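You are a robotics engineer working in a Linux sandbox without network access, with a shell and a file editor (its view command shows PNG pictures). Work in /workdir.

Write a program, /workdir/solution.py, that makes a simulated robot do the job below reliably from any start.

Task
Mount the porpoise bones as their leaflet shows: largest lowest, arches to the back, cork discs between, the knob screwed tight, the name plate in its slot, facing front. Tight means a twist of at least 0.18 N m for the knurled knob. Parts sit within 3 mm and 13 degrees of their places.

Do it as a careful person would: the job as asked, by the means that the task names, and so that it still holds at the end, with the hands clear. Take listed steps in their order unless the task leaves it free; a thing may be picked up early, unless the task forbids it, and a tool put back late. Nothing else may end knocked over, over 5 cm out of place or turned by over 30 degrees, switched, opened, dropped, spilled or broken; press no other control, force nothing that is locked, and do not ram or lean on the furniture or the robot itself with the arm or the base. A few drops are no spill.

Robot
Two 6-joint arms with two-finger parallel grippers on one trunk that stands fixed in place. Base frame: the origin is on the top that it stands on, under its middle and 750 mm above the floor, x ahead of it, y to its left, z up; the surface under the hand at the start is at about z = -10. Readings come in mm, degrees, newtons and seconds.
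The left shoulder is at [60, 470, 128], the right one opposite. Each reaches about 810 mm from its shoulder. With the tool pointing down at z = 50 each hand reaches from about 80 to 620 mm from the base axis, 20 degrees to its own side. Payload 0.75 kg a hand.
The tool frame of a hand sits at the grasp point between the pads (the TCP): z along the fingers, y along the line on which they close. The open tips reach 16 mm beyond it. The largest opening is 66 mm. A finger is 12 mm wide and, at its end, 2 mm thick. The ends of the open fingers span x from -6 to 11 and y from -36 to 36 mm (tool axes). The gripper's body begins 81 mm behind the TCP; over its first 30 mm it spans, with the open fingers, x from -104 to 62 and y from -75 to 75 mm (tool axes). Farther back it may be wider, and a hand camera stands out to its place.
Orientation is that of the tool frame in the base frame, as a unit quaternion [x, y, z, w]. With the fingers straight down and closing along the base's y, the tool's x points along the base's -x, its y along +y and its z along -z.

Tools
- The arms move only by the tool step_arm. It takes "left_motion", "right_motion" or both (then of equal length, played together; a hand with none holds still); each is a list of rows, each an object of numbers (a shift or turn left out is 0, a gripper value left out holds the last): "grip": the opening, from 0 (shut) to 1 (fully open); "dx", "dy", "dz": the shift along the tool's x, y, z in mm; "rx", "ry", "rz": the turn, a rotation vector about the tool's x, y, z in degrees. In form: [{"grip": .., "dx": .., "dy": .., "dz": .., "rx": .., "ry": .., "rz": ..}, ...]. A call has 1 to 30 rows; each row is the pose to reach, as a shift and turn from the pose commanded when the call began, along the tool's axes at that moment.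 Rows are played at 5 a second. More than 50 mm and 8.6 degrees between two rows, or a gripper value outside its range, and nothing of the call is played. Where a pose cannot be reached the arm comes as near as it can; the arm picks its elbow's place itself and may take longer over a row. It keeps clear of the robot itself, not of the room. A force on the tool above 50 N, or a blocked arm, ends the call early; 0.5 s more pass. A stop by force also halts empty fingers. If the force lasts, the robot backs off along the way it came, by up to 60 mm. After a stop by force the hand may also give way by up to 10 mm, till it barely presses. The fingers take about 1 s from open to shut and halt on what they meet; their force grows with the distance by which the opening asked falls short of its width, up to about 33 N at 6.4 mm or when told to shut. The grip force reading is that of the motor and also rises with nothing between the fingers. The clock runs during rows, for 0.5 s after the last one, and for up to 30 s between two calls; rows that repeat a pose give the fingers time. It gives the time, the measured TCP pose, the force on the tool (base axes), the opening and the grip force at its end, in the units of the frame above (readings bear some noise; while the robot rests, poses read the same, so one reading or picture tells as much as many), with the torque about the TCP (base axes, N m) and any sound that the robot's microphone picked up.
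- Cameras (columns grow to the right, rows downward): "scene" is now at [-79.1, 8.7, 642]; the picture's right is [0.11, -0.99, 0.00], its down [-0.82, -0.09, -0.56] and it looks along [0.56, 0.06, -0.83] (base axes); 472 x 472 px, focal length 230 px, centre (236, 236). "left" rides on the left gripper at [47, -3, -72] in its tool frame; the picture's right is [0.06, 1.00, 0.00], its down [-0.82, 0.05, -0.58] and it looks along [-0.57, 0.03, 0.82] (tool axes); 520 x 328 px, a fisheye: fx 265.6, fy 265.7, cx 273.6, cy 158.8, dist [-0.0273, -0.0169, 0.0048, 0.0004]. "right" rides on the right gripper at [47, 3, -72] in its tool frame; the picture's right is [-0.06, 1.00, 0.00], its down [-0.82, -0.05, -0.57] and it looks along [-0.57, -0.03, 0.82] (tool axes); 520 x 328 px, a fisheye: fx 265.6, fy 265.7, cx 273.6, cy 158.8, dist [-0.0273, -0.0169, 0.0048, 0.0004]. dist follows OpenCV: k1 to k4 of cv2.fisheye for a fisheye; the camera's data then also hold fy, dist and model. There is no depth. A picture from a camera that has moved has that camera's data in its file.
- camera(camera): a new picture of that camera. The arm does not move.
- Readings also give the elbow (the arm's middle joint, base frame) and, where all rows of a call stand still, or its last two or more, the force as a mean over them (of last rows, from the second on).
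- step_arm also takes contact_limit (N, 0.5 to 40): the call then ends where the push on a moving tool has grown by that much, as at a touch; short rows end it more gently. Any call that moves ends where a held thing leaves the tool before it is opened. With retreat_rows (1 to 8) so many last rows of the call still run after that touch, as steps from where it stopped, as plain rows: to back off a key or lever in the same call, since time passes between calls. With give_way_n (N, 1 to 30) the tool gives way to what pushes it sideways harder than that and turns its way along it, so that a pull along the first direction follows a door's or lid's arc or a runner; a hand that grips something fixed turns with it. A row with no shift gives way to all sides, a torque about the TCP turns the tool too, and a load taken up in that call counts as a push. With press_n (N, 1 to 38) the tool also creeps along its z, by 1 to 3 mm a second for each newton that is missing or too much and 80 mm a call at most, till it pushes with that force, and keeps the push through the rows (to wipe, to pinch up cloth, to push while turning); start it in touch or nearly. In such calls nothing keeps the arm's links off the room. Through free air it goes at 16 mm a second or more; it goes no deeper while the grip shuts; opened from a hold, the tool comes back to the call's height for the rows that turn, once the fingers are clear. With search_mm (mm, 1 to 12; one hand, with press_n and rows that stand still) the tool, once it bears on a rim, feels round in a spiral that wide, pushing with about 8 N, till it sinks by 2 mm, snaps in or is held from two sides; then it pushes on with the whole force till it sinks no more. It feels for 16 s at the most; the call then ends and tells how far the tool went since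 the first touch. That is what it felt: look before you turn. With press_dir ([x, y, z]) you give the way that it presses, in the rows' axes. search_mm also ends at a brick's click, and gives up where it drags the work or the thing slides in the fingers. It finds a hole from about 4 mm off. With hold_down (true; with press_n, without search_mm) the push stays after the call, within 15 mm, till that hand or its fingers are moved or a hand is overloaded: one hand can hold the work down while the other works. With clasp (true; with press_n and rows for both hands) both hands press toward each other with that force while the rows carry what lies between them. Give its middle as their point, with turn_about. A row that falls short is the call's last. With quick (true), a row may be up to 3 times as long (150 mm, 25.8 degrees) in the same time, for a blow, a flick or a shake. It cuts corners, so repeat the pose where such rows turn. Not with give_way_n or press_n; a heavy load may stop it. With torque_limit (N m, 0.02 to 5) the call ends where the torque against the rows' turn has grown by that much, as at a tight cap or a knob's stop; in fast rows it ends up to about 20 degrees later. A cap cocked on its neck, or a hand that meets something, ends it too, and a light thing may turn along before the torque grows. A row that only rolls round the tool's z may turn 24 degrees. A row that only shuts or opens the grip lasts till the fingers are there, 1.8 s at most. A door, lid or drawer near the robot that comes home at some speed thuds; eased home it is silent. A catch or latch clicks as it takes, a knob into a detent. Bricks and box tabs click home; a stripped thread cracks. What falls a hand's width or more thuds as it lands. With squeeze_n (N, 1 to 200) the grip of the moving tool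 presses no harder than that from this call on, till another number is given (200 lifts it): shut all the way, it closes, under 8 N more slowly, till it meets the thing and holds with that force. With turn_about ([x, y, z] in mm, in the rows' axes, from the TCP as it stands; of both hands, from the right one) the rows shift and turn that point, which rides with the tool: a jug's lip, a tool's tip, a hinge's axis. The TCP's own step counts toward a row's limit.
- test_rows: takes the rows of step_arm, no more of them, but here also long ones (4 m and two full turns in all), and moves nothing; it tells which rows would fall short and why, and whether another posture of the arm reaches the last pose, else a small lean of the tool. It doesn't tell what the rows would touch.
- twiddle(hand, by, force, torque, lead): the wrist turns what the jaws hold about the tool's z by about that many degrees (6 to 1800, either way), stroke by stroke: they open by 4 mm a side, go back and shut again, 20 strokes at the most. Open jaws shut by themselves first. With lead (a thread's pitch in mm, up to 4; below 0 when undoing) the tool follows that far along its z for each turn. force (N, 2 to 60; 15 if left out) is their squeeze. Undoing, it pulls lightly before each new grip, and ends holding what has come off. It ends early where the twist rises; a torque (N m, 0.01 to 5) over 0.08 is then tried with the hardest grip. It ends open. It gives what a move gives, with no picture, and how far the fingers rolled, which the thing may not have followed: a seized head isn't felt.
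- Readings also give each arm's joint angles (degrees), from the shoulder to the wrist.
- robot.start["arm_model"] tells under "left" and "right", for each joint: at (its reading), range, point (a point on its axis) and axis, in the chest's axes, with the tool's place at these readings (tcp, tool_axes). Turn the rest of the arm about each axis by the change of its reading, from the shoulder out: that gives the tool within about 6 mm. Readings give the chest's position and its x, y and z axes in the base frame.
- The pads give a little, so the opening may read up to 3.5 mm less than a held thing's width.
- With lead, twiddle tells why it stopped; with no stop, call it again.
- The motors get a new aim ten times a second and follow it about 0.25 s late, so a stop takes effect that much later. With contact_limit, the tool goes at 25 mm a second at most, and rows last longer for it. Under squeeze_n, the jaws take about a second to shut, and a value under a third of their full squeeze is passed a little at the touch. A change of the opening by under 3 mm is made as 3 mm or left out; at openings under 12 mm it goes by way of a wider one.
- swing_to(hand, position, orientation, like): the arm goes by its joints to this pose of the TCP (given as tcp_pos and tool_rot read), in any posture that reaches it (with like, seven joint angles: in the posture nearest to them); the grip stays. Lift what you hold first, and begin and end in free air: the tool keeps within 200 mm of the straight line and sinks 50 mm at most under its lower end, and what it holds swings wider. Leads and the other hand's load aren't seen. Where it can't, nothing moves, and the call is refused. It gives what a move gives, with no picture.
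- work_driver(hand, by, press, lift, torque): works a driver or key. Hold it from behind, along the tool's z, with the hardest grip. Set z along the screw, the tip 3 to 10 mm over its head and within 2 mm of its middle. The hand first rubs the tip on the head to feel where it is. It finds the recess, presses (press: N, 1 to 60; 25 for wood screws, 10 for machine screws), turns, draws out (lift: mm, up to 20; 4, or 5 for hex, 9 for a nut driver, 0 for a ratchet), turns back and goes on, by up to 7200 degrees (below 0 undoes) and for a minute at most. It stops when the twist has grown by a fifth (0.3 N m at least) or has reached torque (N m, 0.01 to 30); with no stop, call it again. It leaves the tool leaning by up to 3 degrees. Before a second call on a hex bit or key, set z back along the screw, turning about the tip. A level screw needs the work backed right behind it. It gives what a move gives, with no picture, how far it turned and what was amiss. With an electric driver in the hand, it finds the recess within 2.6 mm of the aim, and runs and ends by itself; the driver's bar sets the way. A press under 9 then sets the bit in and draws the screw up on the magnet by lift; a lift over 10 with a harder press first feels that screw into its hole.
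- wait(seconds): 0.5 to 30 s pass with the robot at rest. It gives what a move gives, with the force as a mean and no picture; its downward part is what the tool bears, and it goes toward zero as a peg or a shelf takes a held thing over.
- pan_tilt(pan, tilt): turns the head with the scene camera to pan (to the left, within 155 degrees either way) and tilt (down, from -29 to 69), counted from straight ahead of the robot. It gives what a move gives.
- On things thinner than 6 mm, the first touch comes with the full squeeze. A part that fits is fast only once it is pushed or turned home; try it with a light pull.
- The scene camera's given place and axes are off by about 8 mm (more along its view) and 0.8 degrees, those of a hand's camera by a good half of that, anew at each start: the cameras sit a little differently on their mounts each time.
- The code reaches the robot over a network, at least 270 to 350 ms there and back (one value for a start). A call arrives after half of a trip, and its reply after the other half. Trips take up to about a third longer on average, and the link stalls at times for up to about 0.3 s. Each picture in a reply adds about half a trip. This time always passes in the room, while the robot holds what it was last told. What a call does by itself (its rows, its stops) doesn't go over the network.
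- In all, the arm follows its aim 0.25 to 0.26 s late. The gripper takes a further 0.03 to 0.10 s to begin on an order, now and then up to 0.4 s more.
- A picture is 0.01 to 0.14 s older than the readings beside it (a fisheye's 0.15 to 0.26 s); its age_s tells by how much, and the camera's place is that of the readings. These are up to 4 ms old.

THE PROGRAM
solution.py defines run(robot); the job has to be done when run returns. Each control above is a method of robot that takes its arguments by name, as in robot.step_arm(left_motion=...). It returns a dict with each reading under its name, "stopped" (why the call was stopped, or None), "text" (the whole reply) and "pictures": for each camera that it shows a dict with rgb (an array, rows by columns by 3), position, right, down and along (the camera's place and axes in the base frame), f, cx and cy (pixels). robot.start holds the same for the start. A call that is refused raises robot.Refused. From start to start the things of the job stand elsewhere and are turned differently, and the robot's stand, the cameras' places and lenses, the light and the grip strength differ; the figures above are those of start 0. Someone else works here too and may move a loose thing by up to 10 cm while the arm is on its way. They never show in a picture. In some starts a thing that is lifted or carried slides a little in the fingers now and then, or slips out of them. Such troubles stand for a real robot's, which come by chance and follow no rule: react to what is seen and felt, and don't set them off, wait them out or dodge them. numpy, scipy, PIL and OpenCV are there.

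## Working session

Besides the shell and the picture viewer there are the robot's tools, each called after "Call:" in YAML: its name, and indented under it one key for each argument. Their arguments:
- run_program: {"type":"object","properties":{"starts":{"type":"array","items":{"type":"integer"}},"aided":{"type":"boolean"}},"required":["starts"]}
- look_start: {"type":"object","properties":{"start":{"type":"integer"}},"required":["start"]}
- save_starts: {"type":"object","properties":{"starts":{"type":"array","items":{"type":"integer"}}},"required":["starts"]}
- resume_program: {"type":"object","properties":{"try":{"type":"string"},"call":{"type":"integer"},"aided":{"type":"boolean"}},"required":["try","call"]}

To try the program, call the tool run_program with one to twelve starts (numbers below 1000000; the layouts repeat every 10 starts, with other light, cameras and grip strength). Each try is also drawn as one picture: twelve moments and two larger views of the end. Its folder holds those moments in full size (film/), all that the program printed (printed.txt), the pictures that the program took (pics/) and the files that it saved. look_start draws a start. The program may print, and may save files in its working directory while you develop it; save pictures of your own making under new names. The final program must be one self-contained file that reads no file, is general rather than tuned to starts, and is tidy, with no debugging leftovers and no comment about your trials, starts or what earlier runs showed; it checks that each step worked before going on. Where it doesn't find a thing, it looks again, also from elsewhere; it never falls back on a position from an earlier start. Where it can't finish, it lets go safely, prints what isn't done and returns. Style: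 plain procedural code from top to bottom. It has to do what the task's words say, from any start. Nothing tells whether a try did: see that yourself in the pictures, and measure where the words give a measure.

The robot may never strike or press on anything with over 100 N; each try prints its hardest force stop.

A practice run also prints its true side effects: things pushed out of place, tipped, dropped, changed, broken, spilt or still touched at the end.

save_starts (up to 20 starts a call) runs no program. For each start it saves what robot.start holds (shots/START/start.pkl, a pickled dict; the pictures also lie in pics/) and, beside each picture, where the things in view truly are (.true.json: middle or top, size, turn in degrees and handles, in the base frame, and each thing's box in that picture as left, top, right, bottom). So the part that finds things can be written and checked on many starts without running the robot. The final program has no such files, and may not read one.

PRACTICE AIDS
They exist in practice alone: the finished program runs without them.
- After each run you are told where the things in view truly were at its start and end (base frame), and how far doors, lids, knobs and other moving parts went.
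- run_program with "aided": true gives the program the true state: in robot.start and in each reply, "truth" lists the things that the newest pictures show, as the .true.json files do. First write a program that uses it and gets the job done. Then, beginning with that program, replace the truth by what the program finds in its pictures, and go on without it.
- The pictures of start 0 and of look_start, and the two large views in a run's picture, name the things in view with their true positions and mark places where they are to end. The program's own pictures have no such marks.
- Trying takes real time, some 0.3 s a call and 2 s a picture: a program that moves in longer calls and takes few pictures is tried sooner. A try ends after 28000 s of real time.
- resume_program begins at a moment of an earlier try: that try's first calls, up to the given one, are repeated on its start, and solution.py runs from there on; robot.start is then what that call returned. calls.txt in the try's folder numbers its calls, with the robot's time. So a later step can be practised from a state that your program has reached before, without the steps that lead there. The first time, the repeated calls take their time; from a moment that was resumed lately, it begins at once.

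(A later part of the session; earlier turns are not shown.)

```bash
cd /workdir && cat dev/parts/10_geom.py dev/parts/20_kin.py dev/parts/30_clear.py dev/parts/40_move.py
```

```text
# ---------------------------------------------------------------- geometry

def unit(v):
    return v / np.linalg.norm(v, axis=-1, keepdims=True)


def wrap(angle, period=360.0):
    return (angle + period / 2) % period - period / 2


def flat(angle):
    """Level unit vectors with the given headings."""
    a = np.radians(angle)
    return np.stack([np.cos(a), np.sin(a), 0 * a], -1)


def heading(v):
    return math.degrees(math.atan2(v[1], v[0]))


def pose(shift=(0, 0, 0), turn=(0, 0, 0)):
    """Poses from shifts and rotation vectors."""
    shift, turn = np.broadcast_arrays(np.asarray(shift, float), np.radians(turn))
    angle = np.linalg.norm(turn, axis=-1)[..., None, None] / np.pi
    k = np.zeros(turn.shape[:-1] + (3, 3))
    k[..., [2, 0, 1], [1, 2, 0]] = turn
    k[..., [1, 2, 0], [2, 0, 1]] = -turn
    out = np.zeros(turn.shape[:-1] + (4, 4))
    out[..., :3, :3] = np.eye(3) + np.sinc(angle) * k + 0.5 * np.sinc(angle / 2) ** 2 * k @ k
    out[..., :3, 3] = shift
    out[..., 3, 3] = 1
    return out


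def frame(origin, axes):
    """Pose from an origin and three rounded axis vectors."""
    u, _, vt = np.linalg.svd(np.array(axes, float).T)
    out = pose(origin)
    out[:3, :3] = u @ vt
    return out


def inv(t):
    return np.linalg.inv(t)


def apply(t, points):
    return np.asarray(points, float) @ t[:3, :3].T + t[:3, 3]


def turn_of(t):
    return Rotation.from_matrix(t[..., :3, :3]).as_rotvec(degrees=True)


def gap(a, b):
    """Shift and turn, in base axes, that lead from the poses a to the poses b."""
    turn = turn_of(b[..., :3, :3] @ np.swapaxes(a[..., :3, :3], -1, -2))
    return np.concatenate([b[..., :3, 3] - a[..., :3, 3], turn], -1)


def tool_at(point, yaw, pitch):
    """Tool pose that points along the heading yaw, pitch degrees above straight down."""
    return pose(point, (0, 0, yaw)) @ pose(turn=(0, 180 - pitch, 0))


def raised(t, height):
    return pose(UP * height) @ t


# ---------------------------------------------------------------- arm model

def links(hand, q):
    """Motions of the six links from the model's posture to the joint readings q."""
    arm = arms[hand]
    steps = pose(turn=arm["axis"] * (np.asarray(q) - arm["at"])[..., None])
    steps[..., :3, 3] = arm["point"] - (steps[..., :3, :3] @ arm["point"][..., None])[..., 0]
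    for j in range(1, 6):
        steps[..., j, :, :] = steps[..., j - 1, :, :] @ steps[..., j, :, :]
    return steps


def read_pose(hand, q):
    """The tool pose that the robot reports at the joint readings q."""
    return links(hand, q)[..., 5, :, :] @ arms[hand]["tcp"]


def tool_pose(hand, q=None):
    """The calibrated tool pose at the joint readings q, by default the present ones."""
    arm = arms[hand]
    return read_pose(hand, (arm["q"] if q is None else q) + arm["offset"])


def joint_lines(hand, q):
    """A point on each joint's axis, and the axis."""
    arm, t = arms[hand], links(hand, q)
    axis = (t[..., :3, :3] @ arm["axis"][..., None])[..., 0]
    return (t[..., :3, :3] @ arm["point"][..., None])[..., 0] + t[..., :3, 3], axis


def solve(hand, goal, q):
    """Joint readings near q at which the robot reports the goal pose."""
    q = np.array(q, float)
    for _ in range(12):
        t = read_pose(hand, q + np.vstack([np.zeros(6), np.eye(6) * 0.01]))
        error = gap(t[0], goal)
        if np.abs(error).max() < 0.003:
            break
        jac = gap(t[0], t[1:]) / 0.01
        q += np.linalg.solve(jac @ jac.T + 1e-5 * np.eye(6), jac @ error)
    return q


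def posture(hand, goal):
    """Joint readings that truly put the tool at the goal; None if the arm cannot do it well."""
    arm = arms[hand]
    wrist = apply(goal, [0, 0, -199.8]) - arm["point"][1]
    upper, lower, crank = 305.8, 300.0, 11.3
    cos_bend = (wrist @ wrist - upper ** 2 - lower ** 2) / (2 * upper * lower)
    if abs(cos_bend) > 0.985:
        return None
    bend = math.acos(cos_bend)
    lean = (math.atan2(math.hypot(wrist[0], wrist[1]), wrist[2])
            - math.atan2(lower * math.sin(bend), upper + lower * cos_bend))
    q = np.array([-SIDE[hand] * heading(wrist), math.degrees(lean) - crank,
                  math.degrees(bend) + crank, 0, 0, 0])
    straight = read_pose(hand, q)
    axes = joint_lines(hand, q)[1] @ straight[:3, :3]
    r = (inv(straight) @ goal)[:3, :3]
    sign = np.sign(axes[4, 1])
    q[3] = heading(sign * r[:2, 2]) * np.sign(axes[3, 2])
    q[4] = math.degrees(math.acos(np.clip(r[2, 2], -1, 1)))
    q[5] = heading(sign * r[2, :2] * [-1, 1]) * np.sign(axes[5, 2])
    if q[4] < 14 or abs(q[3]) > 100:
        return None
    q = solve(hand, goal, q) - arm["offset"]
    inside = (q > arm["range"][:, 0] + 3).all() and (q < arm["range"][:, 1] - 3).all()
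    return q if inside else None


def lag(hand, q):
    """How far each joint rests off its command by weight, and the half width of its friction."""
    points, axes = joint_lines(hand, q)
    palm = (read_pose(hand, q) @ [-10, 0, -110, 1])[..., :3]
    load = 0
    for mass, place, last in ((0.6, points[..., 2, :], 1), (0.6, points[..., 4, :], 2), (0.7, palm, 5)):
        moment = np.cross(UP, place[..., None, :] - points) * axes
        load = load + mass * moment.sum(-1) * (np.arange(6) <= last) / 1000
    droop = load * [0, -1.4, -1.6, -6, -5, 0]
    return droop, np.abs(load) * 0.9 + [0.26, 0.11, 0.13, 0.13, 0.12, 0.2]


def wind_up(hand, q, force):
    """How far each joint's command has to lead for the fingertips to push with the force."""
    points, axes = joint_lines(hand, q + arms[hand]["offset"])
    tip = (tool_pose(hand, q) @ [0, 0, 16, 1])[..., None, :3]
    return np.degrees(np.cross(axes, tip - points) @ np.asarray(force, float) / 1000 / STIFFNESS)


# ---------------------------------------------------------------- keeping clear of things

# The hand as tapered blocks in the tool frame. Each end: z, x from, x to, |y| from, |y| to.
# The first two blocks are a finger and move outward as the hand opens.
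HAND_BLOCKS = np.array([
    [[-45, -23, 33, 0, 24], [16, -3, 9, 0, 2.5]],
    [[-81, -25, 33, -6, 36], [-45, -23, 33, 0, 30]],
    [[-150, -27, 27, -1, 76], [-81, -27, 27, -1, 76]],
    [[-96, 20, 63, -1, 20], [-60, 30, 63, -1, 20]],
    [[-114, -106, -63, -1, 22], [-96, -104, -100, -1, 22]],
    [[-145, -112, -20, -1, 22], [-114, -106, -63, -1, 22]],
    [[-230, -35, 35, -1, 40], [-125, -35, 35, -1, 40]]], float)


def hand_blocks(opening):
    blocks = HAND_BLOCKS.copy()
    blocks[:2, :, 3:] += opening / 2
    return blocks


def block_corners(blocks):
    return np.array([[end[x], side * end[y], end[0]] for side in (1, -1)
                     for end in blocks.reshape(-1, 5) for x in (1, 2) for y in (3, 4)])


def ring(radius, z, count=24):
    return flat(np.arange(count) * 360 / count) * radius + UP * z


def grid(xs, ys, zs):
    return np.stack(np.meshgrid(xs, ys, zs, indexing="ij"), -1).reshape(-1, 3).astype(float)


def robot_points():
    """The camera mast and the feet of the two arms."""
    mast = [ring(56 if z <= 70 else 42 if z <= 140 else 28, z, 20) for z in range(-10, 400, 20)]
    feet = [ring(65, z, 20) + arms[hand]["point"][0] * [1, 1, 0] for hand in HANDS for z in range(20, 160, 20)]
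    plates = grid(np.arange(0, 161, 10), [-400, -370, 370, 400], [10])
    return np.vstack(mast + feet + [plates])


def obstacles(*but):
    """Points on everything that stands around, but for the things named."""
    return np.vstack([world["fixed points"]] + [
        apply(thing["pose"], thing["points"]) for thing in world["things"]
        if thing["pose"] is not None and all(thing["name"] != other["name"] for other in but)])


def room(tool, opening, points):
    """The distance between the hand and the nearest of the points, 60 mm at the most."""
    p = apply(inv(tool), points)
    p[:, 1] = np.abs(p[:, 1])
    p = p[(p[:, 2] < 76) & (p[:, 2] > -290) & (p[:, 1] < 136) & (np.abs(p[:, 0] + 25) < 150)]
    if not len(p):
        return 60.0
    rear, front = hand_blocks(opening).transpose(1, 0, 2)[:, :, None, :]
    share = np.clip((p[:, 2] - rear[..., 0]) / (front[..., 0] - rear[..., 0]), 0, 1)
    cut = rear + share[..., None] * (front - rear)
    square = (cut[..., 0] - p[:, 2]) ** 2
    for k in (0, 1):
        square += (np.clip(p[:, k], cut[..., 2 * k + 1], cut[..., 2 * k + 2]) - p[:, k]) ** 2
    return min(60.0, math.sqrt(square.min()))


def path_room(hand, path, points, opening):
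    """For each posture of a path, the room left round the hand, the forearm and what is held."""
    arm, out = arms[hand], []
    corners = block_corners(hand_blocks(opening))
    held = arm["held"]
    tree = cKDTree(points) if held else None
    for tool, joints in zip(tool_pose(hand, path), joint_lines(hand, path + arm["offset"])[0]):
        forearm = joints[4] - joints[2]
        along = np.clip((points - joints[2]) @ forearm / (forearm @ forearm), 0.3, 1)
        free = min(room(tool, opening, points), apply(tool, corners)[:, 2].min() - world["floor"],
                   np.linalg.norm(points - joints[2] - along[:, None] * forearm, axis=1).min() - 40)
        if held:
            carried = apply(tool @ held["in hand"], held["points"])
            free = min(free, tree.query(carried)[0].min(), carried[:, 2].min() - world["floor"])
        out.append(free)
    return np.array(out)


# ---------------------------------------------------------------- moving

def note(reply):
    """Keep the readings of a reply."""
    for hand in HANDS:
        arm = arms[hand]
        told = pose(reply[hand + "_tcp_pos"], Rotation.from_quat(reply[hand + "_tool_rot"]).as_rotvec(degrees=True))
        arm["q"] = solve(hand, told, np.array(reply[hand + "_joint angles"])[JOINTS])
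        arm["width"], arm["twist"] = reply[hand + "_gripper_width"], reply[hand + "_torque"][2]
    return reply


def begin(robot):
    start = robot.start
    chest = np.array(start["chest position"])
    for hand in HANDS:
        model, picture = start["arm_model"][hand], start["pictures"][hand]
        tcp = frame(chest + model["tcp"], model["tool_axes"])
        mount = inv(tcp) @ told_camera(picture)
        arms[hand] = {"at": np.array(model["at"])[JOINTS], "range": np.array(model["range"])[JOINTS],
                      "axis": unit(np.array(model["axis"])[JOINTS]), "tcp": tcp,
                      "point": np.array(model["point"])[JOINTS] + chest, "told mount": mount,
                      "mount": mount, "offset": np.zeros(6), "trim": np.zeros(6), "held": None}
    note(start)
    for hand in HANDS:
        arms[hand]["aim"] = arms[hand]["q"] + lag(hand, arms[hand]["q"])[0]
    world.update({"robot": robot, "things": [], "mounted": [], "floor": 0.0, "fixed points": robot_points()})


def rest_here(hand):
    """Command the arm to where it stands, so that its command is known again."""
    arm = arms[hand]
    arm["aim"] = arm["q"] + lag(hand, arm["q"])[0]
    arm["trim"] = np.zeros(6)
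    t = read_pose(hand, arm["aim"])
    try:
        note(world["robot"].swing_to(hand=hand, position=t[:3, 3].tolist(),
                                     orientation=Rotation.from_matrix(t[:3, :3]).as_quat().tolist(),
                                     like=np.insert(arm["aim"], 2, 0).tolist()))
    except world["robot"].Refused:
        arm["aim"] = arm["q"].copy()


def play(hand, aims, grip=None, **options):
    """Command the joint postures, one row each. Raises Trouble if the robot stops short."""
    arm = arms[hand]
    for first in range(0, len(aims), 30):
        part = aims[first:first + 30]
        steps = inv(read_pose(hand, arm["aim"])) @ read_pose(hand, part)
        rows = [dict(zip(("dx", "dy", "dz", "rx", "ry", "rz"), row.tolist()))
                for row in np.hstack([steps[:, :3, 3], turn_of(steps)]).round(5)]
        if grip is not None:
            rows = [dict(row, grip=grip) for row in rows]
        try:
            reply = note(world["robot"].step_arm(**{hand + "_motion": rows}, **options))
        except world["robot"].Refused as refusal:
            reply = {"stopped": str(refusal), "text": ""}
        arm["aim"] = part[-1]
        if reply["stopped"] or "out of reach" in reply["text"]:
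            debug("stop", hand, reply["stopped"], reply.get(hand + "_torque"), reply.get(hand + "_wrist_force"))
            rest_here(hand)
            raise Trouble(f"the {hand} arm stopped: {reply['stopped'] or 'out of reach'}")


def set_opening(hand, width, squeeze=8):
    """Open or shut the fingers; returns the opening reached."""
    grip = float(np.clip(width / FULL_OPENING, 0, 1))
    play(hand, np.tile(arms[hand]["aim"], (3, 1)), grip, squeeze_n=squeeze)
    return arms[hand]["width"]


def spaced(hand, corners, step):
    """Postures along straight joint moves through the corners, about step mm apart at the tool."""
    path = [corners[0][None]]
    for a, b in zip(corners, corners[1:]):
        tools = read_pose(hand, np.linspace(a, b, 9))
        moves = gap(tools[:-1], tools[1:])
        longest = max(np.linalg.norm(moves[:, :3], axis=1).max(), 5 * np.linalg.norm(moves[:, 3:], axis=1).max())
        path.append(np.linspace(a, b, 2 + int(8 * longest / step))[1:])
    return np.vstack(path)


def follow(hand, corners, step, push=(0, 0, 0), **options):
    """Move through the postures, leading each joint by its droop, its friction and the push."""
    arm = arms[hand]
    path = spaced(hand, [arm["q"]] + list(corners), step)
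    if len(path) > 3:
        path = np.insert(path, [1, -1], [0.6 * path[0] + 0.4 * path[1], 0.4 * path[-2] + 0.6 * path[-1]], axis=0)
    way = np.diff(path, axis=0)
    way[-1] = path[-1] - path[max(-4, -len(path))]
    droop, friction = lag(hand, path[1:])
    lead = droop + arm["trim"] + friction * np.clip(way / 0.06, -1, 1) + wind_up(hand, path[1:], push)
    play(hand, spaced(hand, [arm["aim"], *(path[1:] + lead)], 42)[1:], **options)


def bear(hand, force, rows=5):
    """Let the fingertips, where they are, come to push with the force (N, base axes)."""
    arm = arms[hand]
    aim = arm["q"] + lag(hand, arm["q"])[0] + arm["trim"] + wind_up(hand, arm["q"], force)
    play(hand, np.linspace(arm["aim"], aim, rows + 1)[1:])


def settle(hand, goal, tolerance=0.8, tries=7):
    """In free air, aim again and again until the tool is at the goal."""
    arm, q = arms[hand], posture(hand, goal)
    if q is None:
        raise Trouble(f"the {hand} hand cannot reach its place")
    for attempt in range(tries):
        error = gap(tool_pose(hand), goal)
        if np.linalg.norm(error[:3]) < tolerance * (1 + attempt / 6) and np.linalg.norm(error[3:]) < 0.8:
            break
        follow(hand, [q], 12)
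        arm["trim"] = np.clip(arm["trim"] + 0.35 * (q - arm["q"]), -0.5, 0.5)


def glide(hand, tools, step, **options):
    """Move the tool through the poses."""
    corners = [posture(hand, tool) for tool in tools]
    if any(q is None for q in corners):
        raise Trouble(f"the {hand} hand cannot reach its place")
    follow(hand, corners, step, **options)


def slide(hand, goal, step=10, **options):
    """Move the tool in a straight line; returns the shift by which it falls short."""
    start = tool_pose(hand)
    move = gap(start, goal)
    shares = np.linspace(0, 1, 2 + int(max(np.linalg.norm(move[:3]) / 15, np.linalg.norm(move[3:]) / 6)))[1:, None]
    tools = pose(turn=move[3:] * shares) @ start
    tools[:, :3, 3] = start[:3, 3] + move[:3] * shares
    glide(hand, tools, step, **options)
    return goal[:3, 3] - tool_pose(hand)[:3, 3]


def home(hand):
    return tool_at((170, 400 * SIDE[hand], 270), -30 * SIDE[hand], 20)


def detour(hand, q, height, back):
    """A posture like q with the tool at least that high and drawn back toward the shoulder."""
    t = tool_pose(hand, q)
    t[2, 3] = max(t[2, 3], height)
    inward = unit((arms[hand]["point"][0] - t[:3, 3]) * [1, 1, 0])
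    for extra in (0, 25, 50, 100):
        found = posture(hand, pose(inward * (back + extra)) @ t)
        if found is not None:
            return found
    return q


def travel(hand, goal, step=32):
    """Move to the goal by the first of several ways that keeps well clear of everything."""
    arm, end = arms[hand], posture(hand, goal)
    if end is None:
        raise Trouble(f"the {hand} hand cannot reach its place")
    start, points = arm["q"], obstacles()
    ways = [[]]
    for back in (0, 70, 140):
        for height in (80, 140, 210, 280):
            a, b = detour(hand, start, height, back), detour(hand, end, height, back)
            first, last = detour(hand, start, 80, 0), detour(hand, end, 80, 0)
            ways += [[a], [b], [a, b], [first, a, b, last]]
    ways += [[detour(hand, start, height, back), posture(hand, home(hand)), detour(hand, end, height, back)]
             for height in (140, 280) for back in (0, 70)]
    at_ends = path_room(hand, np.array([start, end]), points, arm["width"])
    best, best_way = -np.inf, None
    for way in ways:
        path = spaced(hand, [start] + way + [end], 14)
        steps = np.arange(len(path))
        wanted = np.minimum(20, np.minimum(at_ends[0] - 3 + steps, at_ends[1] - 3 + steps[::-1]))
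        spare = (path_room(hand, path, points, arm["width"]) - np.maximum(wanted, 1))[1:].min()
        if spare > best:
            best, best_way = spare, way
        if best >= 0:
            break
    if best < -10:
        raise Trouble(f"the {hand} hand has no free way")
    arm["trim"] *= 0.5
    follow(hand, best_way + [end], step)
    if np.linalg.norm(gap(tool_pose(hand), goal)[:3]) > 20:
        rest_here(hand)
        raise Trouble(f"the {hand} hand did not get to its place")


def other_hand(hand):
    return HANDS[hand == HANDS[0]]


def make_way(hand):
    """Send the other hand home, out of this one's way."""
    other = other_hand(hand)
    if np.linalg.norm(gap(tool_pose(other), home(other))[:3]) > 30:
        travel(other, home(other))
```

```bash
cd /workdir && cat dev/parts/65_things.py dev/parts/70_pick.py
```

```text
# ---------------------------------------------------------------- the things of the job

def new_thing(name, placed, points, **more):
    thing = {"name": name, "pose": placed, "points": points, **more}
    world["things"].append(thing)
    return thing


def new_stand(placed, scale):
    block = grid(np.linspace(-62, 52, 15), np.linspace(-60, 60, 15), [0])
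    foot = np.vstack([grid([-66, 56], np.linspace(-63, 63, 15), [-12]), grid(np.linspace(-66, 56, 15), [-63, 63], [-12])])
    holder = grid([-58, -50, -42], np.linspace(-41, 41, 12), [SLOT_TOP])
    rod = np.vstack([grid([-3.8, 3.8], [-3.8, 3.8], np.arange(12, ROD_TIP - 14, 4)),
                     ring(2, ROD_TIP - 6, 4), ring(2, ROD_TIP, 4), ring(13, COLLAR_TOP, 12)])
    return new_thing("stand", placed, scale * np.vstack([block, foot, holder, rod]), shape=stand_edges,
                     sizes=np.array([scale, COLLAR_TOP * scale]))


def new_bone(placed, scale, rank):
    radius, height, span, spine = bone_sizes(scale, rank)
    wings = grid(np.array([-1, 0, 1]) * (7 - 0.47 * rank) * scale + 1,
                 np.linspace(radius, span, 8)[:, None] * [-1, 1], [8 * scale - height])
    back = grid(np.linspace(radius + 9, spine, 8), [0], scale * (0.82 * rank - np.array([10.2, 20.4])))
    arch = np.linspace([radius - 1, 8, 0], [radius + 11, 1, 0], 4) + UP * scale * (0.82 * rank - 13)
    points = [ring(radius, z) for z in (0, -height / 2, -height)] + [wings, back, arch, arch * [1, -1, 1]]
    return new_thing(f"bone {rank + 1}", placed, np.vstack(points), kind="bone", shape=bone_edges,
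                     sizes=np.array([scale, rank]), width=2 * radius, height=height, depth=11 - 0.5 * rank)


def new_disc(placed, scale, number):
    return new_thing(f"cork disc {number}", placed, scale * np.vstack([ring(12.15, 0), ring(12.15, -4.8)]), kind="disc",
                     shape=disc_edges, sizes=np.array([scale]), width=24.3 * scale, height=4.8 * scale,
                     depth=4.8 * scale + 2.5)


def new_knob(placed, scale):
    points = np.vstack([ring(12.13, 0), ring(12.13, -13.7), ring(7.5, -20, 12)])
    return new_thing("knob", placed, scale * points, kind="knob", shape=knob_edges, sizes=np.array([scale]),
                     width=24.3 * scale, height=20 * scale, depth=13 * scale)


def new_plate(placed, scale):
    return new_thing("name plate", placed, scale * grid([-2, 2], np.linspace(-32.8, 32.8, 12), [0, -13, -27]),
                     kind="plate", shape=plate_edges, sizes=np.array([scale, 8 * scale]), width=4 * scale,
                     height=27 * scale, depth=14 * scale)


def on_rail(disc):
    return abs(disc["pose"][2, 3] - disc["height"] - world["floor"] - RAIL_TOP * disc["sizes"][0]) < 4


def levelled(t):
    return pose(t[:3, 3], UP * heading(t[:3, 0]))


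def tilt_of(t):
    return math.degrees(math.acos(min(1.0, t[2, 2])))


def looseness(thing, shift, tilt, turn):
    """The spread for a fit; a round thing shows no turn about its axis."""
    return [shift] * 3 + [tilt, tilt, turn * (thing["kind"] not in ("disc", "knob"))]


def measure(part, views, shift, tilt, turn, any_edge=0.0):
    """Correct a resting part's pose from the pictures; False if they do not show it there."""
    shape, sizes, any_edge = part["shape"], part["sizes"], 0.4 if part["kind"] == "plate" else any_edge
    placed, _, share = fit(shape, part["pose"], sizes, looseness(part, shift, tilt, turn), views,
                           search=int(np.clip(4 * shift, 4, 14)), any_edge=any_edge)
    if tilt and tilt_of(placed) < (7 if part["kind"] == "knob" else 2.6):
        placed, _, share = fit(shape, levelled(placed), sizes, looseness(part, 0.7, 0, 1), views,
                               search=4, any_edge=any_edge)
    debug("measure", part["name"], len(views), gap(part["pose"], placed), share, views=views, placed=placed, thing=part)
    if share > 0.52:
        part["pose"] = placed
    return share > 0.52


def measure_held(hand, view, shift=0.3):
    """Correct the place of the held part between the fingers."""
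    arm = arms[hand]
    part = arm["held"]
    play_of = [0.1, 1, 1, 1.5, 0.05, 0.05] if part["kind"] == "plate" else 1
    near, far = (fit(part["shape"], part["in hand"], part["sizes"], np.multiply(looseness(part, *spread), play_of),
                     [view], [arm["mount"]], search, 0.4)
                 for spread, search in (((shift, shift, shift), 4), ((2.5, 6, 5), 14)))
    placed, _, share = far if far[2] > near[2] + 0.1 else near
    debug("held", part["name"], gap(part["in hand"], placed), near[2], far[2], views=[view], placed=tool_pose(hand, view["q"]) @ placed, thing=part)
    if share < 0.45 or abs(arm["width"] - part["width"] + 1) > min(4, part["width"] / 2.5):
        raise Trouble(f"the {part['name']} is not between the fingers as it should be")
    part["in hand"] = placed


def move_stand(placed):
    """Note that the stand, with all that it carries, is now at this pose."""
    stand = world["stand"]
    for part in world["mounted"]:
        part["pose"] = placed @ inv(stand["pose"]) @ part["pose"]
    stand["pose"] = placed


def measure_stand(views, shift=1.5, turn=1.5):
    """Follow the stand on the board; False if the pictures do not show it there."""
    stand = world["stand"]
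    placed, _, share = fit(stand_edges, stand["pose"], stand["sizes"], [shift, shift, 0, 0, 0, turn], views,
                           search=int(np.clip(5 * shift, 4, 14)))
    debug("stand", gap(stand["pose"], placed), share, views=views, placed=placed, thing=stand)
    if share > 0.35:
        move_stand(placed)
    return share > 0.35


def is_free(hand, goal, opening, margin, points):
    """Whether the hand can stand at the goal with that much room round it."""
    q = posture(hand, goal)
    return q is not None and path_room(hand, q[None], points, opening)[0] >= margin


def peek(hand, point, stances):
    """A list with a picture of the point from the first free stance (heading, pitch, distance), if any."""
    points = obstacles()
    for yaw, pitch, distance in stances:
        goal = tool_at(point, yaw, pitch) @ pose((0.25 * distance, 0, -distance))
        if is_free(hand, goal, arms[hand]["width"], 12, points):
            travel(hand, goal)
            return [look(hand)]
    return []


def natural(hand, point):
    """The heading at which the arm reaches a point most easily."""
    return heading(point - arms[hand]["point"][0])


def on_rod(top, yaw=0.0):
    """The pose of a part on the rod with its top face at that height over the stand's block."""
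    return world["stand"]["pose"] @ pose(UP * top, UP * yaw)


def tip_height():
    return ROD_TIP * world["stand"]["sizes"][0]


def yaw_of(tool):
    """The heading along which a tool points, or would point if it were pitched up."""
    return heading(tool[:3, 1]) - 90


def look_at_stand(hand, stances):
    """Pictures of the rod from stances given as height, heading toward the middle, pitch and distance."""
    yaw, views = heading(world["stand"]["pose"][:3, 0]), []
    for height, turn, pitch, distance in stances:
        views += peek(hand, on_rod(height)[:3, 3], [(yaw - SIDE[hand] * (turn + more), pitch, distance + far)
                                                    for far in (0, 30, 60) for more in (0, 15, -15, 30, -30)])
    return views


def study_stand(views):
    """Measure the stand closely with both hands, from low down and from by the rod's tip."""
    stand, high = world["stand"], tip_height() - 20
    for hand in HANDS:
        make_way(hand)
        views = views + look_at_stand(hand, [(10, 20, 25, 110), (10, 80, 30, 110), (high, 80, 30, 60), (high, 25, 30, 60)])
    placed, _, share = fit(stand_edges, stand["pose"], stand["sizes"], [1, 1, 1, 0.2, 0.2, 0.5, 0.01], views, search=4)
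    debug("study stand", gap(stand["pose"], placed), share)
    if share < 0.35:
        raise Trouble("the stand is not where it was")
    move_stand(placed)

# ---------------------------------------------------------------- taking a part

def grasp_of(part, yaw, pitch, along=0.0):
    """The tool's pose in the part's axes, with the fingers' lowest corner at the part's grip depth."""
    x = 3 + 0.075 * np.clip(pitch, -30, 30)
    below = 4 * math.cos(math.radians(pitch)) + (5.5 - abs(x - 3)) * abs(math.sin(math.radians(pitch)))
    return tool_at((0, along, below - part["depth"]), yaw, pitch) @ pose((-x, 0, -12))


def backed(tool, distance):
    return tool @ pose((0, 0, -distance))


def strain(hand, tool):
    """How awkward a tool pose is for the arm; infinite where it cannot be reached."""
    q = posture(hand, tool)
    if q is None:
        return np.inf
    return (q[3] / 45) ** 2 + (max(0, 35 - q[4]) / 8) ** 2 + (max(0, 45 - q[2]) / 10) ** 2 + (q[5] / 120) ** 2


def taking_cost(hand, part, grasp, points):
    tool = part["pose"] @ grasp
    cost = strain(hand, tool) + strain(hand, backed(tool, 45)) + strain(hand, raised(tool, 40))
    if cost < np.inf:
        free = min(min(room(t, part["width"] + gap_, points) for gap_ in (0, 16)) for t in (tool, backed(tool, 20)))
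        clear = is_free(hand, backed(tool, 45), part["width"] + 16, 8, points)
        cost += max(0, 6 - free) ** 2 if free > 1.5 and clear else np.inf
    return cost / 3


def release_height(hand, part, grasp, yaw):
    """How far down the rod the hand can take the part: the height of the part's top."""
    points, top = obstacles(part), world["stand"]["sizes"][1] + part["height"] + max(0, part["depth"] - part["height"] + 1.5)
    while top < tip_height():
        tool = on_rod(top, yaw) @ grasp
        if posture(hand, tool) is not None and room(tool, part["width"] + 10, points[points[:, 2] > tool[2, 3]]) > 4:
            break
        top += 2
    return top


def threading_cost(hand, part, grasp, yaw):
    cost = sum(strain(hand, on_rod(tip_height() + part["height"] + more, yaw) @ grasp) for more in (25, -30)) / 2
    if cost < np.inf:
        low = release_height(hand, part, grasp, yaw)
        cost += ((low - world["stand"]["sizes"][1] - part["height"]) / 12) ** 2 + strain(hand, on_rod(low, yaw) @ grasp) / 2
    return cost


def grasp_yaws(part):
    """Headings, in the part's axes, from which the fingers can close on its round body."""
    return (45, 135, -45, -135) if part["kind"] == "bone" else range(0, 360, 15)


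def threading_plan(part):
    """The cost, the hand, the grasp and the part's turn on the rod that suit best."""
    points, plans = obstacles(part), [(np.inf, None, None, 0)]
    for hand in HANDS:
        easy = wrap(natural(hand, on_rod(0)[:3, 3]) - heading(on_rod(0)[:3, 0]))
        for pitch in (30, 35, 40, 22, 15):
            for yaw in grasp_yaws(part):
                grasp, turn = grasp_of(part, yaw, pitch), 0 if part["kind"] == "bone" else easy - yaw
                cost = taking_cost(hand, part, grasp, points) + abs(pitch - 30) / 10
                if cost < min(plan[0] for plan in plans):
                    plans.append((cost + threading_cost(hand, part, grasp, turn), hand, grasp, turn))
    return min(plans, key=lambda plan: plan[0])


def take(hand, part, grasp, squeeze=10):
    """Look at the part closely, grip it and lift it."""
    arm, place = arms[hand], part["pose"][:3, 3]
    debug("take", part["name"], hand, yaw_of(grasp), tilt_of(-grasp))
    make_way(hand)
    set_opening(hand, min(FULL_OPENING, max(48, part["width"] + 24)))
    yaw, far = yaw_of(part["pose"] @ grasp), 60
    if part["kind"] == "plate":
        yaw, far = yaw + 55 * SIDE[hand], 80
    views = peek(hand, place, [(yaw + turn, pitch, far) for pitch in (0, 10, 20) for turn in (0, 25, -25)])
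    travel(hand, backed(part["pose"] @ grasp, 45))
    views.append(look(hand))
    if not measure(part, views, 3, 4, 5):
        raise Trouble(f"the {part['name']} is not where it was")
    set_opening(hand, part["width"] + 16)
    settle(hand, backed(part["pose"] @ grasp, 16), 1.5)
    views.append(look(hand))
    if not measure(part, views, 1, 1, 1) or not measure(dict(part), views[-1:], 0.5, 0, 0, 0.4):
        raise Trouble(f"the {part['name']} is not where it was")
    slide(hand, part["pose"] @ grasp)
    settle(hand, part["pose"] @ grasp, 0.8)
    in_hand = inv(tool_pose(hand)) @ part["pose"]
    debug("before closing", gap(inv(grasp), in_hand))
    if abs(set_opening(hand, 0, squeeze) - part["width"] + 1) > min(4, part["width"] / 2.5):
        raise Trouble(f"the fingers missed the {part['name']}")
    in_hand[1, 3] = 0
    part["pose"], part["in hand"], arm["held"] = None, in_hand, part
    if part["kind"] == "plate":
        part["sizes"][1] = 0
    else:
        measure_held(hand, look(hand), 0.7)
    slide(hand, raised(tool_pose(hand), 35))
    measure_held(hand, look(hand))


def let_go(hand):
    """Open the fingers and draw back."""
    arm = arms[hand]
    part, arm["held"] = arm["held"], None
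    part["pose"] = tool_pose(hand) @ part["in hand"]
    set_opening(hand, arm["width"] + 13)
    draw_back(hand, 30)


def draw_back(hand, distance):
    """Draw the hand back along its fingers; where it cannot go that way, toward its shoulder."""
    tool = tool_pose(hand)
    inward = -flat(natural(hand, tool[:3, 3]))
    for goal in [pose(inward * back) @ backed(tool, far) for far in (distance, distance / 2) for back in (0, 15, 40, -15)]:
        if posture(hand, goal) is not None:
            slide(hand, goal)
            return


def free_places(hand, part, grasp):
    """Poses on the board beside the stand where the hand can set the part down, the best first."""
    points, places = obstacles(part), []
    tree = cKDTree(points[:, :2])
    for radius in (135, 160, 185, 210):
        for angle in np.multiply.outer([1, -1], [60, 75, 90, 105, 120]).ravel():
            placed = levelled(on_rod(0)) @ pose(flat(angle) * radius)
            placed[2, 3] = world["floor"] + part["height"]
            if part["kind"] != "bone":
                placed = pose(placed[:3, 3], UP * (natural(hand, placed[:3, 3]) - yaw_of(grasp)))
            free = tree.query(apply(placed, part["points"])[:, :2])[0].min()
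            cost = taking_cost(hand, dict(part, pose=placed), grasp, points) if free > 8 else np.inf
            if cost < np.inf:
                places.append((cost + 30 / free + (angle * SIDE[hand] < 0), placed))
    return [placed for _, placed in sorted(places, key=lambda place: place[0])]


def set_down(hand, placed):
    part = arms[hand]["held"]
    travel(hand, raised(placed, 25) @ inv(part["in hand"]))
    settle(hand, raised(placed, 5) @ inv(part["in hand"]), 1.5)
    slide(hand, placed @ inv(part["in hand"]), 4)
    let_go(hand)


def restage(part, present_cost):
    """Move a part that lies awkwardly to where it is easier to take for the rod; False if there is no such way."""
    points = obstacles(part)
    grasps = [(taking_cost(hand, part, grasp_of(part, yaw, pitch), points) + abs(pitch) / 10, hand, yaw, pitch)
              for hand in HANDS for pitch in (0, 15, -15, 30) for yaw in grasp_yaws(part)]
    for cost, hand, yaw, pitch in sorted(grasps)[:5]:
        grasp = grasp_of(part, yaw, pitch)
        for placed in free_places(hand, part, grasp)[:4] if cost < np.inf else ():
            if threading_plan(dict(part, pose=placed))[0] < min(present_cost - 5, 40):
                take(hand, part, grasp)
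                set_down(hand, placed)
                return True
    return False


# ---------------------------------------------------------------- threading a part on the rod

def thread(hand, part, turn):
    """Lower the held part over the rod, as far as the hand can go."""
    def tool_for(top, nudge=(0, 0, 0)):
        return on_rod(top, turn + nudge[2]) @ pose((nudge[0], nudge[1], 0)) @ inv(part["in hand"])

    over = tip_height() + part["height"]
    caught = over - (25 if part["kind"] == "bone" else 11) * part["sizes"][0]
    travel(hand, tool_for(over + 20))
    for nudge in ((0, 0, 0), (0, 0, 0), (1, 0, 2), (-1, 0, -2), (0, 1, -1), (0, -1, 1)):
        view = look(hand)
        measure_held(hand, view)
        if not measure_stand([view], 0.5, 0) and not measure_stand([view], 2, 2):
            raise Trouble("the stand is not where it was")
        settle(hand, tool_for(over + 3, nudge))
        low = release_height(hand, part, inv(part["in hand"]), turn)
        for top in [over - depth for depth in (6, 13, 20, 28, 40, 60, 85, 115) if over - depth > low + 4] + [low]:
            short = slide(hand, tool_for(top, nudge), 6 if top > over - 30 else 10)
            debug("  down", round(over - top), short)
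            if short[2] < (-4.5 if top > over - 15 else -7):
                break
        if top - short[2] < max(caught, low + 3):
            return
        debug("stalled", views=[look(hand)], placed=tool_pose(hand) @ part["in hand"], thing=part)
        slide(hand, raised(tool_pose(hand), over + 14 - top + short[2]), 6)
    raise Trouble(f"the {part['name']} does not go over the rod")


def height_on_rod(hand, part, turn):
    """Look how high the part sits on the rod; None if it is not on it."""
    seat, yaw = world["stand"]["sizes"][1] + part["height"], yaw_of(tool_pose(hand))
    views = [look(hand)]
    views += peek(hand, on_rod(0.4 * seat)[:3, 3], [(yaw + more, pitch, far) for far in (110, 140, 170)
                                                    for pitch in (30, 40) for more in (0, 15, -15)])
    measure_stand(views)
    best, found = 0.45, None
    for top in np.arange(seat, tip_height() + part["height"], 5):
        placed, _, share = fit(part["shape"], on_rod(top, turn), part["sizes"],
                               [0.3, 0.3, 2, 0, 0, 3 * (part["kind"] == "bone")], views, any_edge=0.4)
        if share > best or top == seat: debug("seat", gap(on_rod(seat, turn), placed), share, views=views, placed=placed, thing=part)  # DEBUG
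        if share > best:
            best, found = share, (inv(on_rod(0)) @ placed)[2, 3]
        if best > 0.6:
            break
    return found


def mount_on_rod(part):
    """Take a bone or a disc, thread it on the rod and see that it lies on the part below."""
    if part["kind"] == "disc":
        part["depth"] = part["height"] + (2.5 if on_rail(part) else -0.4)
    cost, hand, grasp, turn = threading_plan(part)
    debug("plan", part["name"], cost)
    if cost > 15 and restage(part, cost):
        cost, hand, grasp, turn = threading_plan(part)
    if cost > 60:
        raise Trouble(f"no hand can bring the {part['name']} to the rod")
    take(hand, part, grasp)
    thread(hand, part, turn)
    let_go(hand)
    seat = world["stand"]["sizes"][1] + part["height"]
    part["pose"] = on_rod(seat, turn)
    top = height_on_rod(hand, part, turn)
    if top is None or abs(top - seat) > 2.5:
        print("SEAT?", part["name"], top and round(top - seat, 1))  # DEBUG
    part["pose"], world["stand"]["sizes"][1] = on_rod(seat, turn), seat
    world["mounted"].append(part)
```

```bash
cd /workdir && cat dev/parts/75_knob.py dev/parts/80_plate.py
```

```text
# ---------------------------------------------------------------- the knob

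def hold_stand(hand, force=7):
    """Press the stand lightly to the board with the shut fingers, beside the slot."""
    stand, side = world["stand"], SIDE[hand]
    points = obstacles()
    points = points[points[:, 2] > stand["pose"][2, 3] + 2]
    tools = [stand["pose"] @ tool_at(stand["sizes"][0] * np.array([-28, side * y, 0]), -side * yaw, pitch)
             @ pose((-8.5, 0, -16)) for y in (38, 46) for pitch in (54, 48, 44) for yaw in (70, 80, 60, 90)]
    tool = next((t for t in tools if strain(hand, raised(t, -6)) < 6 and all(
        is_free(hand, backed(raised(t, 3), far), 0, 3, points) for far in (0, 25, 50))), None)
    if tool is None:
        raise Trouble(f"the {hand} hand has no room to hold the stand")
    set_opening(hand, 0)
    travel(hand, backed(raised(tool, 3), 50))
    slide(hand, raised(tool, 3))
    settle(hand, raised(tool, 3), 1.5)
    slide(hand, raised(tool, -3), 3)
    bear(hand, -force * UP)
    debug("hold", gap(tool, tool_pose(hand)), LOG["replies"][-1][2][hand + "_wrist_force"])


def free_stand(hand):
    bear(hand, 0 * UP)
    slide(hand, raised(tool_pose(hand), 4))
    draw_back(hand, 50)


def knob_sweep(hand, knob, pitch):
    """How far the hand can swing round the knob on the rod, either way from its easiest heading."""
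    placed = on_rod(tip_height() + knob["height"] - 10)
    easy = natural(hand, placed[:3, 3]) - heading(placed[:3, 0])
    points, sweep = obstacles(knob, world["stand"], *world["mounted"]), -10
    while sweep < 90 and all(is_free(hand, placed @ grasp_of(knob, easy + sign * (sweep + 10), pitch), 40, 10, points)
                             for sign in (1, -1)):
        sweep += 10
    return sweep


def knob_plan(knob):
    """The hand, the grasp, the pitch and the sweep that suit the knob best."""
    points, plans = obstacles(knob), []
    for hand in HANDS:
        easy = natural(hand, on_rod(0)[:3, 3]) - heading(on_rod(0)[:3, 0])
        for pitch in range(0, 31, 5):
            high = strain(hand, on_rod(tip_height() + knob["height"] + 20) @ grasp_of(knob, easy, pitch))
            sweep = knob_sweep(hand, knob, pitch) if high < np.inf else 0
            for yaw in range(0, 360, 20) if sweep >= 30 else ():
                grasp = grasp_of(knob, yaw, pitch)
                cost = taking_cost(hand, knob, grasp, points) + high / 2 + (pitch / 10) ** 2 + (90 - sweep) / 6
                plans.append((cost, hand, grasp, pitch, sweep))
    best = min(plans, key=lambda plan: plan[0], default=[np.inf])
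    debug("plan knob", best[:2], best[3:])
    if best[0] == np.inf:
        raise Trouble("no hand can bring the knob to the rod")
    return best[1:]


def knob_tool(hand, knob, pitch, turn):
    """The tool's pose round the knob on the rod, turned that far from its easiest heading."""
    place = knob["pose"][:3, 3]
    return pose(place) @ grasp_of(knob, natural(hand, place) + turn, pitch)


def set_knob_on(hand, knob, sweep):
    """Lower the held knob over the stud, start it on the thread and open the fingers."""
    over = tip_height() + knob["height"]
    turn = natural(hand, on_rod(0)[:3, 3]) - yaw_of(on_rod(0) @ inv(knob["in hand"]))
    travel(hand, on_rod(over + 16, turn) @ inv(knob["in hand"]))
    for nudge in ((0, 0, 0), (0, 0, 0), (1.3, 0, 0), (-1.3, 0, 0), (0, 1.3, 0), (0, -1.3, 0)):
        view = look(hand)
        measure_held(hand, view)
        if not measure_stand([view], 0.5, 0) and not measure_stand([view], 2, 2):
            raise Trouble("the stand is not where it was")
        grasp = pose(nudge) @ inv(knob["in hand"])
        settle(hand, on_rod(over + 2, turn) @ grasp, 0.5)
        for depth in (4, 8, 12):
            short = slide(hand, on_rod(over - depth, turn) @ grasp, 4)
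            debug("  down", depth, short)
            if short[2] < -4:
                break
        measure_held(hand, look(hand))
        top = (inv(on_rod(0)) @ tool_pose(hand) @ knob["in hand"])[2, 3]
        if top < over - 6:
            break
        slide(hand, raised(tool_pose(hand), over + 12 - top), 6)
    else:
        raise Trouble("the knob does not go over the stud")
    grasp = inv(on_rod(top, turn)) @ tool_pose(hand)
    glide(hand, [on_rod(top, turn - more) @ grasp for more in range(5, sweep - 9, 5)], 25, push=-2 * UP)
    debug("started", top - over, gap(on_rod(top, turn - sweep + 10) @ grasp, tool_pose(hand)))
    knob["pose"], arms[hand]["held"] = pose(on_rod(top)[:3, 3]), None
    set_opening(hand, knob["width"] + 10)


def swing(hand, knob, pitch, turn, step, **options):
    """Swing the hand round the knob's axis to that turn from its easiest heading."""
    now = wrap(yaw_of(tool_pose(hand)) - natural(hand, knob["pose"][:3, 3]))
    turns = np.linspace(now, turn, 2 + int(abs(turn - now) * 5.3 / step))[1:]
    glide(hand, [knob_tool(hand, knob, pitch, more) for more in turns], step, **options)


def grip_knob(hand, knob, pitch, turn, squeeze):
    """Swing the open fingers back round the knob, see where it is and grip it."""
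    swing(hand, knob, pitch, turn, 38)
    views = [look(hand)]
    if not measure(knob, views, 0.8, 0, 0, 0.4) and not measure(knob, views, 2.5, 0, 0, 0.4):
        raise Trouble("the knob is not on the rod")
    settle(hand, knob_tool(hand, knob, pitch, turn), 1.0)
    if abs(set_opening(hand, 0, squeeze) - knob["width"] + 1.5) > 4:
        raise Trouble("the fingers missed the knob")


def run_knob_down(hand, knob, pitch, sweep):
    """Turn the knob with a light grip, stroke by stroke, until it resists."""
    for _ in range(3600 // (2 * sweep - 10)):
        grip_knob(hand, knob, pitch, sweep - 5, 10)
        try:
            swing(hand, knob, pitch, 5 - sweep, 38, torque_limit=0.1)
        except Trouble:
            return
        finally:
            debug(" stroke", gap(knob_tool(hand, knob, pitch, 5 - sweep), tool_pose(hand)), arms[hand]["twist"], truly("knob", "stand"))
            set_opening(hand, knob["width"] + 10)


def tighten(hand, knob, pitch):
    """Turn the knob on in small steps with a firm grip; True once the twist is well above tight."""
    grip_knob(hand, knob, pitch, 20, 30)
    for turn in range(17, -20, -3):
        swing(hand, knob, pitch, turn, 10)
        twist = arms[hand]["twist"]
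        debug(" tight", turn, gap(knob_tool(hand, knob, pitch, turn), tool_pose(hand)), twist, truly("knob", "stand"))
        if twist > FINAL_TWIST:
            break
    set_opening(hand, knob["width"] + 10)
    return twist > FINAL_TWIST


# ---------------------------------------------------------------- the name plate

def in_slot(plate, height=0.0):
    """The plate's pose with its foot that high over the slot's floor."""
    return world["stand"]["pose"] @ pose((SLOT_X * plate["sizes"][0], 0, plate["height"] + height))


def plate_plan(plate):
    """The hand and the grasp that suit the plate best."""
    points, plans = obstacles(plate), []
    for hand in HANDS:
        for pitch in (50, 45, 40, 35, 30):
            for along in (6, 14, 22):
                grasp = grasp_of(plate, -90 * SIDE[hand], pitch, along * SIDE[hand])
                tools = [in_slot(plate, height) @ grasp for height in (0, 16)]
                free = min(room(tool, 14, points[points[:, 2] > tool[2, 3]]) for tool in tools)
                cost = taking_cost(hand, plate, grasp, points) + strain(hand, tools[0]) + max(0, 9 - free) ** 2
                plans.append((cost + along / 10 if free > 1 else np.inf, hand, grasp, pitch, along, free))
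    best = min(plans, key=lambda plan: plan[0])
    debug("plan plate", best[:2], best[3:])
    if best[0] == np.inf:
        raise Trouble("no hand can bring the name plate to its slot")
    return best[1:3]


def slot_plate(hand, plate):
    """Lead one lower corner of the held plate into the slot, then right the plate about that corner."""
    scale, side = plate["sizes"][0], SIDE[hand]
    corner = np.array([-2, -32.8 * side, -27]) * scale

    def mouth():
        return world["stand"]["pose"] @ pose(np.array([SLOT_X - 2, -32.8 * side, SLOT_TOP]) * scale)

    def tool_for(x, y, z, dip, lean):
        return mouth() @ pose((x, y * side, z), (dip * side, -lean, 0)) @ pose(-corner) @ inv(plate["in hand"])

    def reached():
        debug("  corner", apply(inv(mouth()) @ tool_pose(hand) @ plate["in hand"], corner) * [1, side, 1], truly("plate", "stand"))
        return apply(inv(mouth()) @ tool_pose(hand) @ plate["in hand"], corner) * [1, side, 1]

    def force(x, y, z):
        return mouth()[:3, :3] @ [x, y * side, z]

    travel(hand, backed(tool_for(2, 6, 9, 7, 12), 25))
    views = [look(hand)]
    for x in (2.3, 2.3, 0.8, 3.8, 1.5, 3):
        slide(hand, tool_for(x, 6, 6, 7, 12))
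        view = look(hand)
        measure_held(hand, view)
        if not measure_stand(views + [view], 1, 1):
            raise Trouble("the stand is not where it was")
        views = []
        settle(hand, tool_for(x, 6, 3, 7, 12), 0.7)
        slide(hand, tool_for(x, 6, -2, 7, 12), 2)
        reached()  # DEBUG
        bear(hand, force(-0.6, 0, -3))
        _, y, z = reached()
        slide(hand, tool_for(0, y, min(z, -2), 7, 0), 8, push=force(-0.3, 0, -3))
        slide(hand, tool_for(0, 0, min(reached()[2], -4), 7, 0), 3, push=force(0, -2, -2))
        _, y, z = reached()
        if z < -3:
            slide(hand, tool_for(0, y, -SLOT_TOP * scale, 0, 0), 6, push=force(0, -1.5, -2))
            reached()  # DEBUG
            measure_held(hand, look(hand))
            if gap(in_slot(plate), tool_pose(hand) @ plate["in hand"])[2] < 4:
                return bear(hand, 0 * UP)
        bear(hand, 0 * UP)
        slide(hand, raised(tool_pose(hand), 6 - z), 5)
    raise Trouble("the name plate does not go into the slot")


def mount_plate(plate):
    """Take the name plate, set it in its slot and see that it sits there."""
    hand, grasp = plate_plan(plate)
    take(hand, plate, grasp, 30)
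    slot_plate(hand, plate)
    let_go(hand)
    plate["pose"], plate["sizes"][1] = in_slot(plate), SLOT_TOP * plate["sizes"][0]
    set_opening(hand, 40)
    yaw, views = heading(plate["pose"][:3, 0]), []
    for turn in (55, 15):
        views += peek(hand, plate["pose"][:3, 3], [(yaw - SIDE[hand] * (turn + more), pitch, far) for far in (90, 120)
                                                   for pitch in (30, 20, 40) for more in (0, 15, -15)])
    measure_stand(views)
    if not measure(plate, views, 1.5, 2, 1):
        raise Trouble("the name plate does not show in its slot")
    error = gap(in_slot(plate), plate["pose"])
    debug("plate", error, truly("plate", "stand"))
    if np.linalg.norm(error[:3]) > 2.5 or np.linalg.norm(error[3:]) > 6:
        raise Trouble("the name plate does not sit in its slot")
    world["mounted"].append(plate)
```

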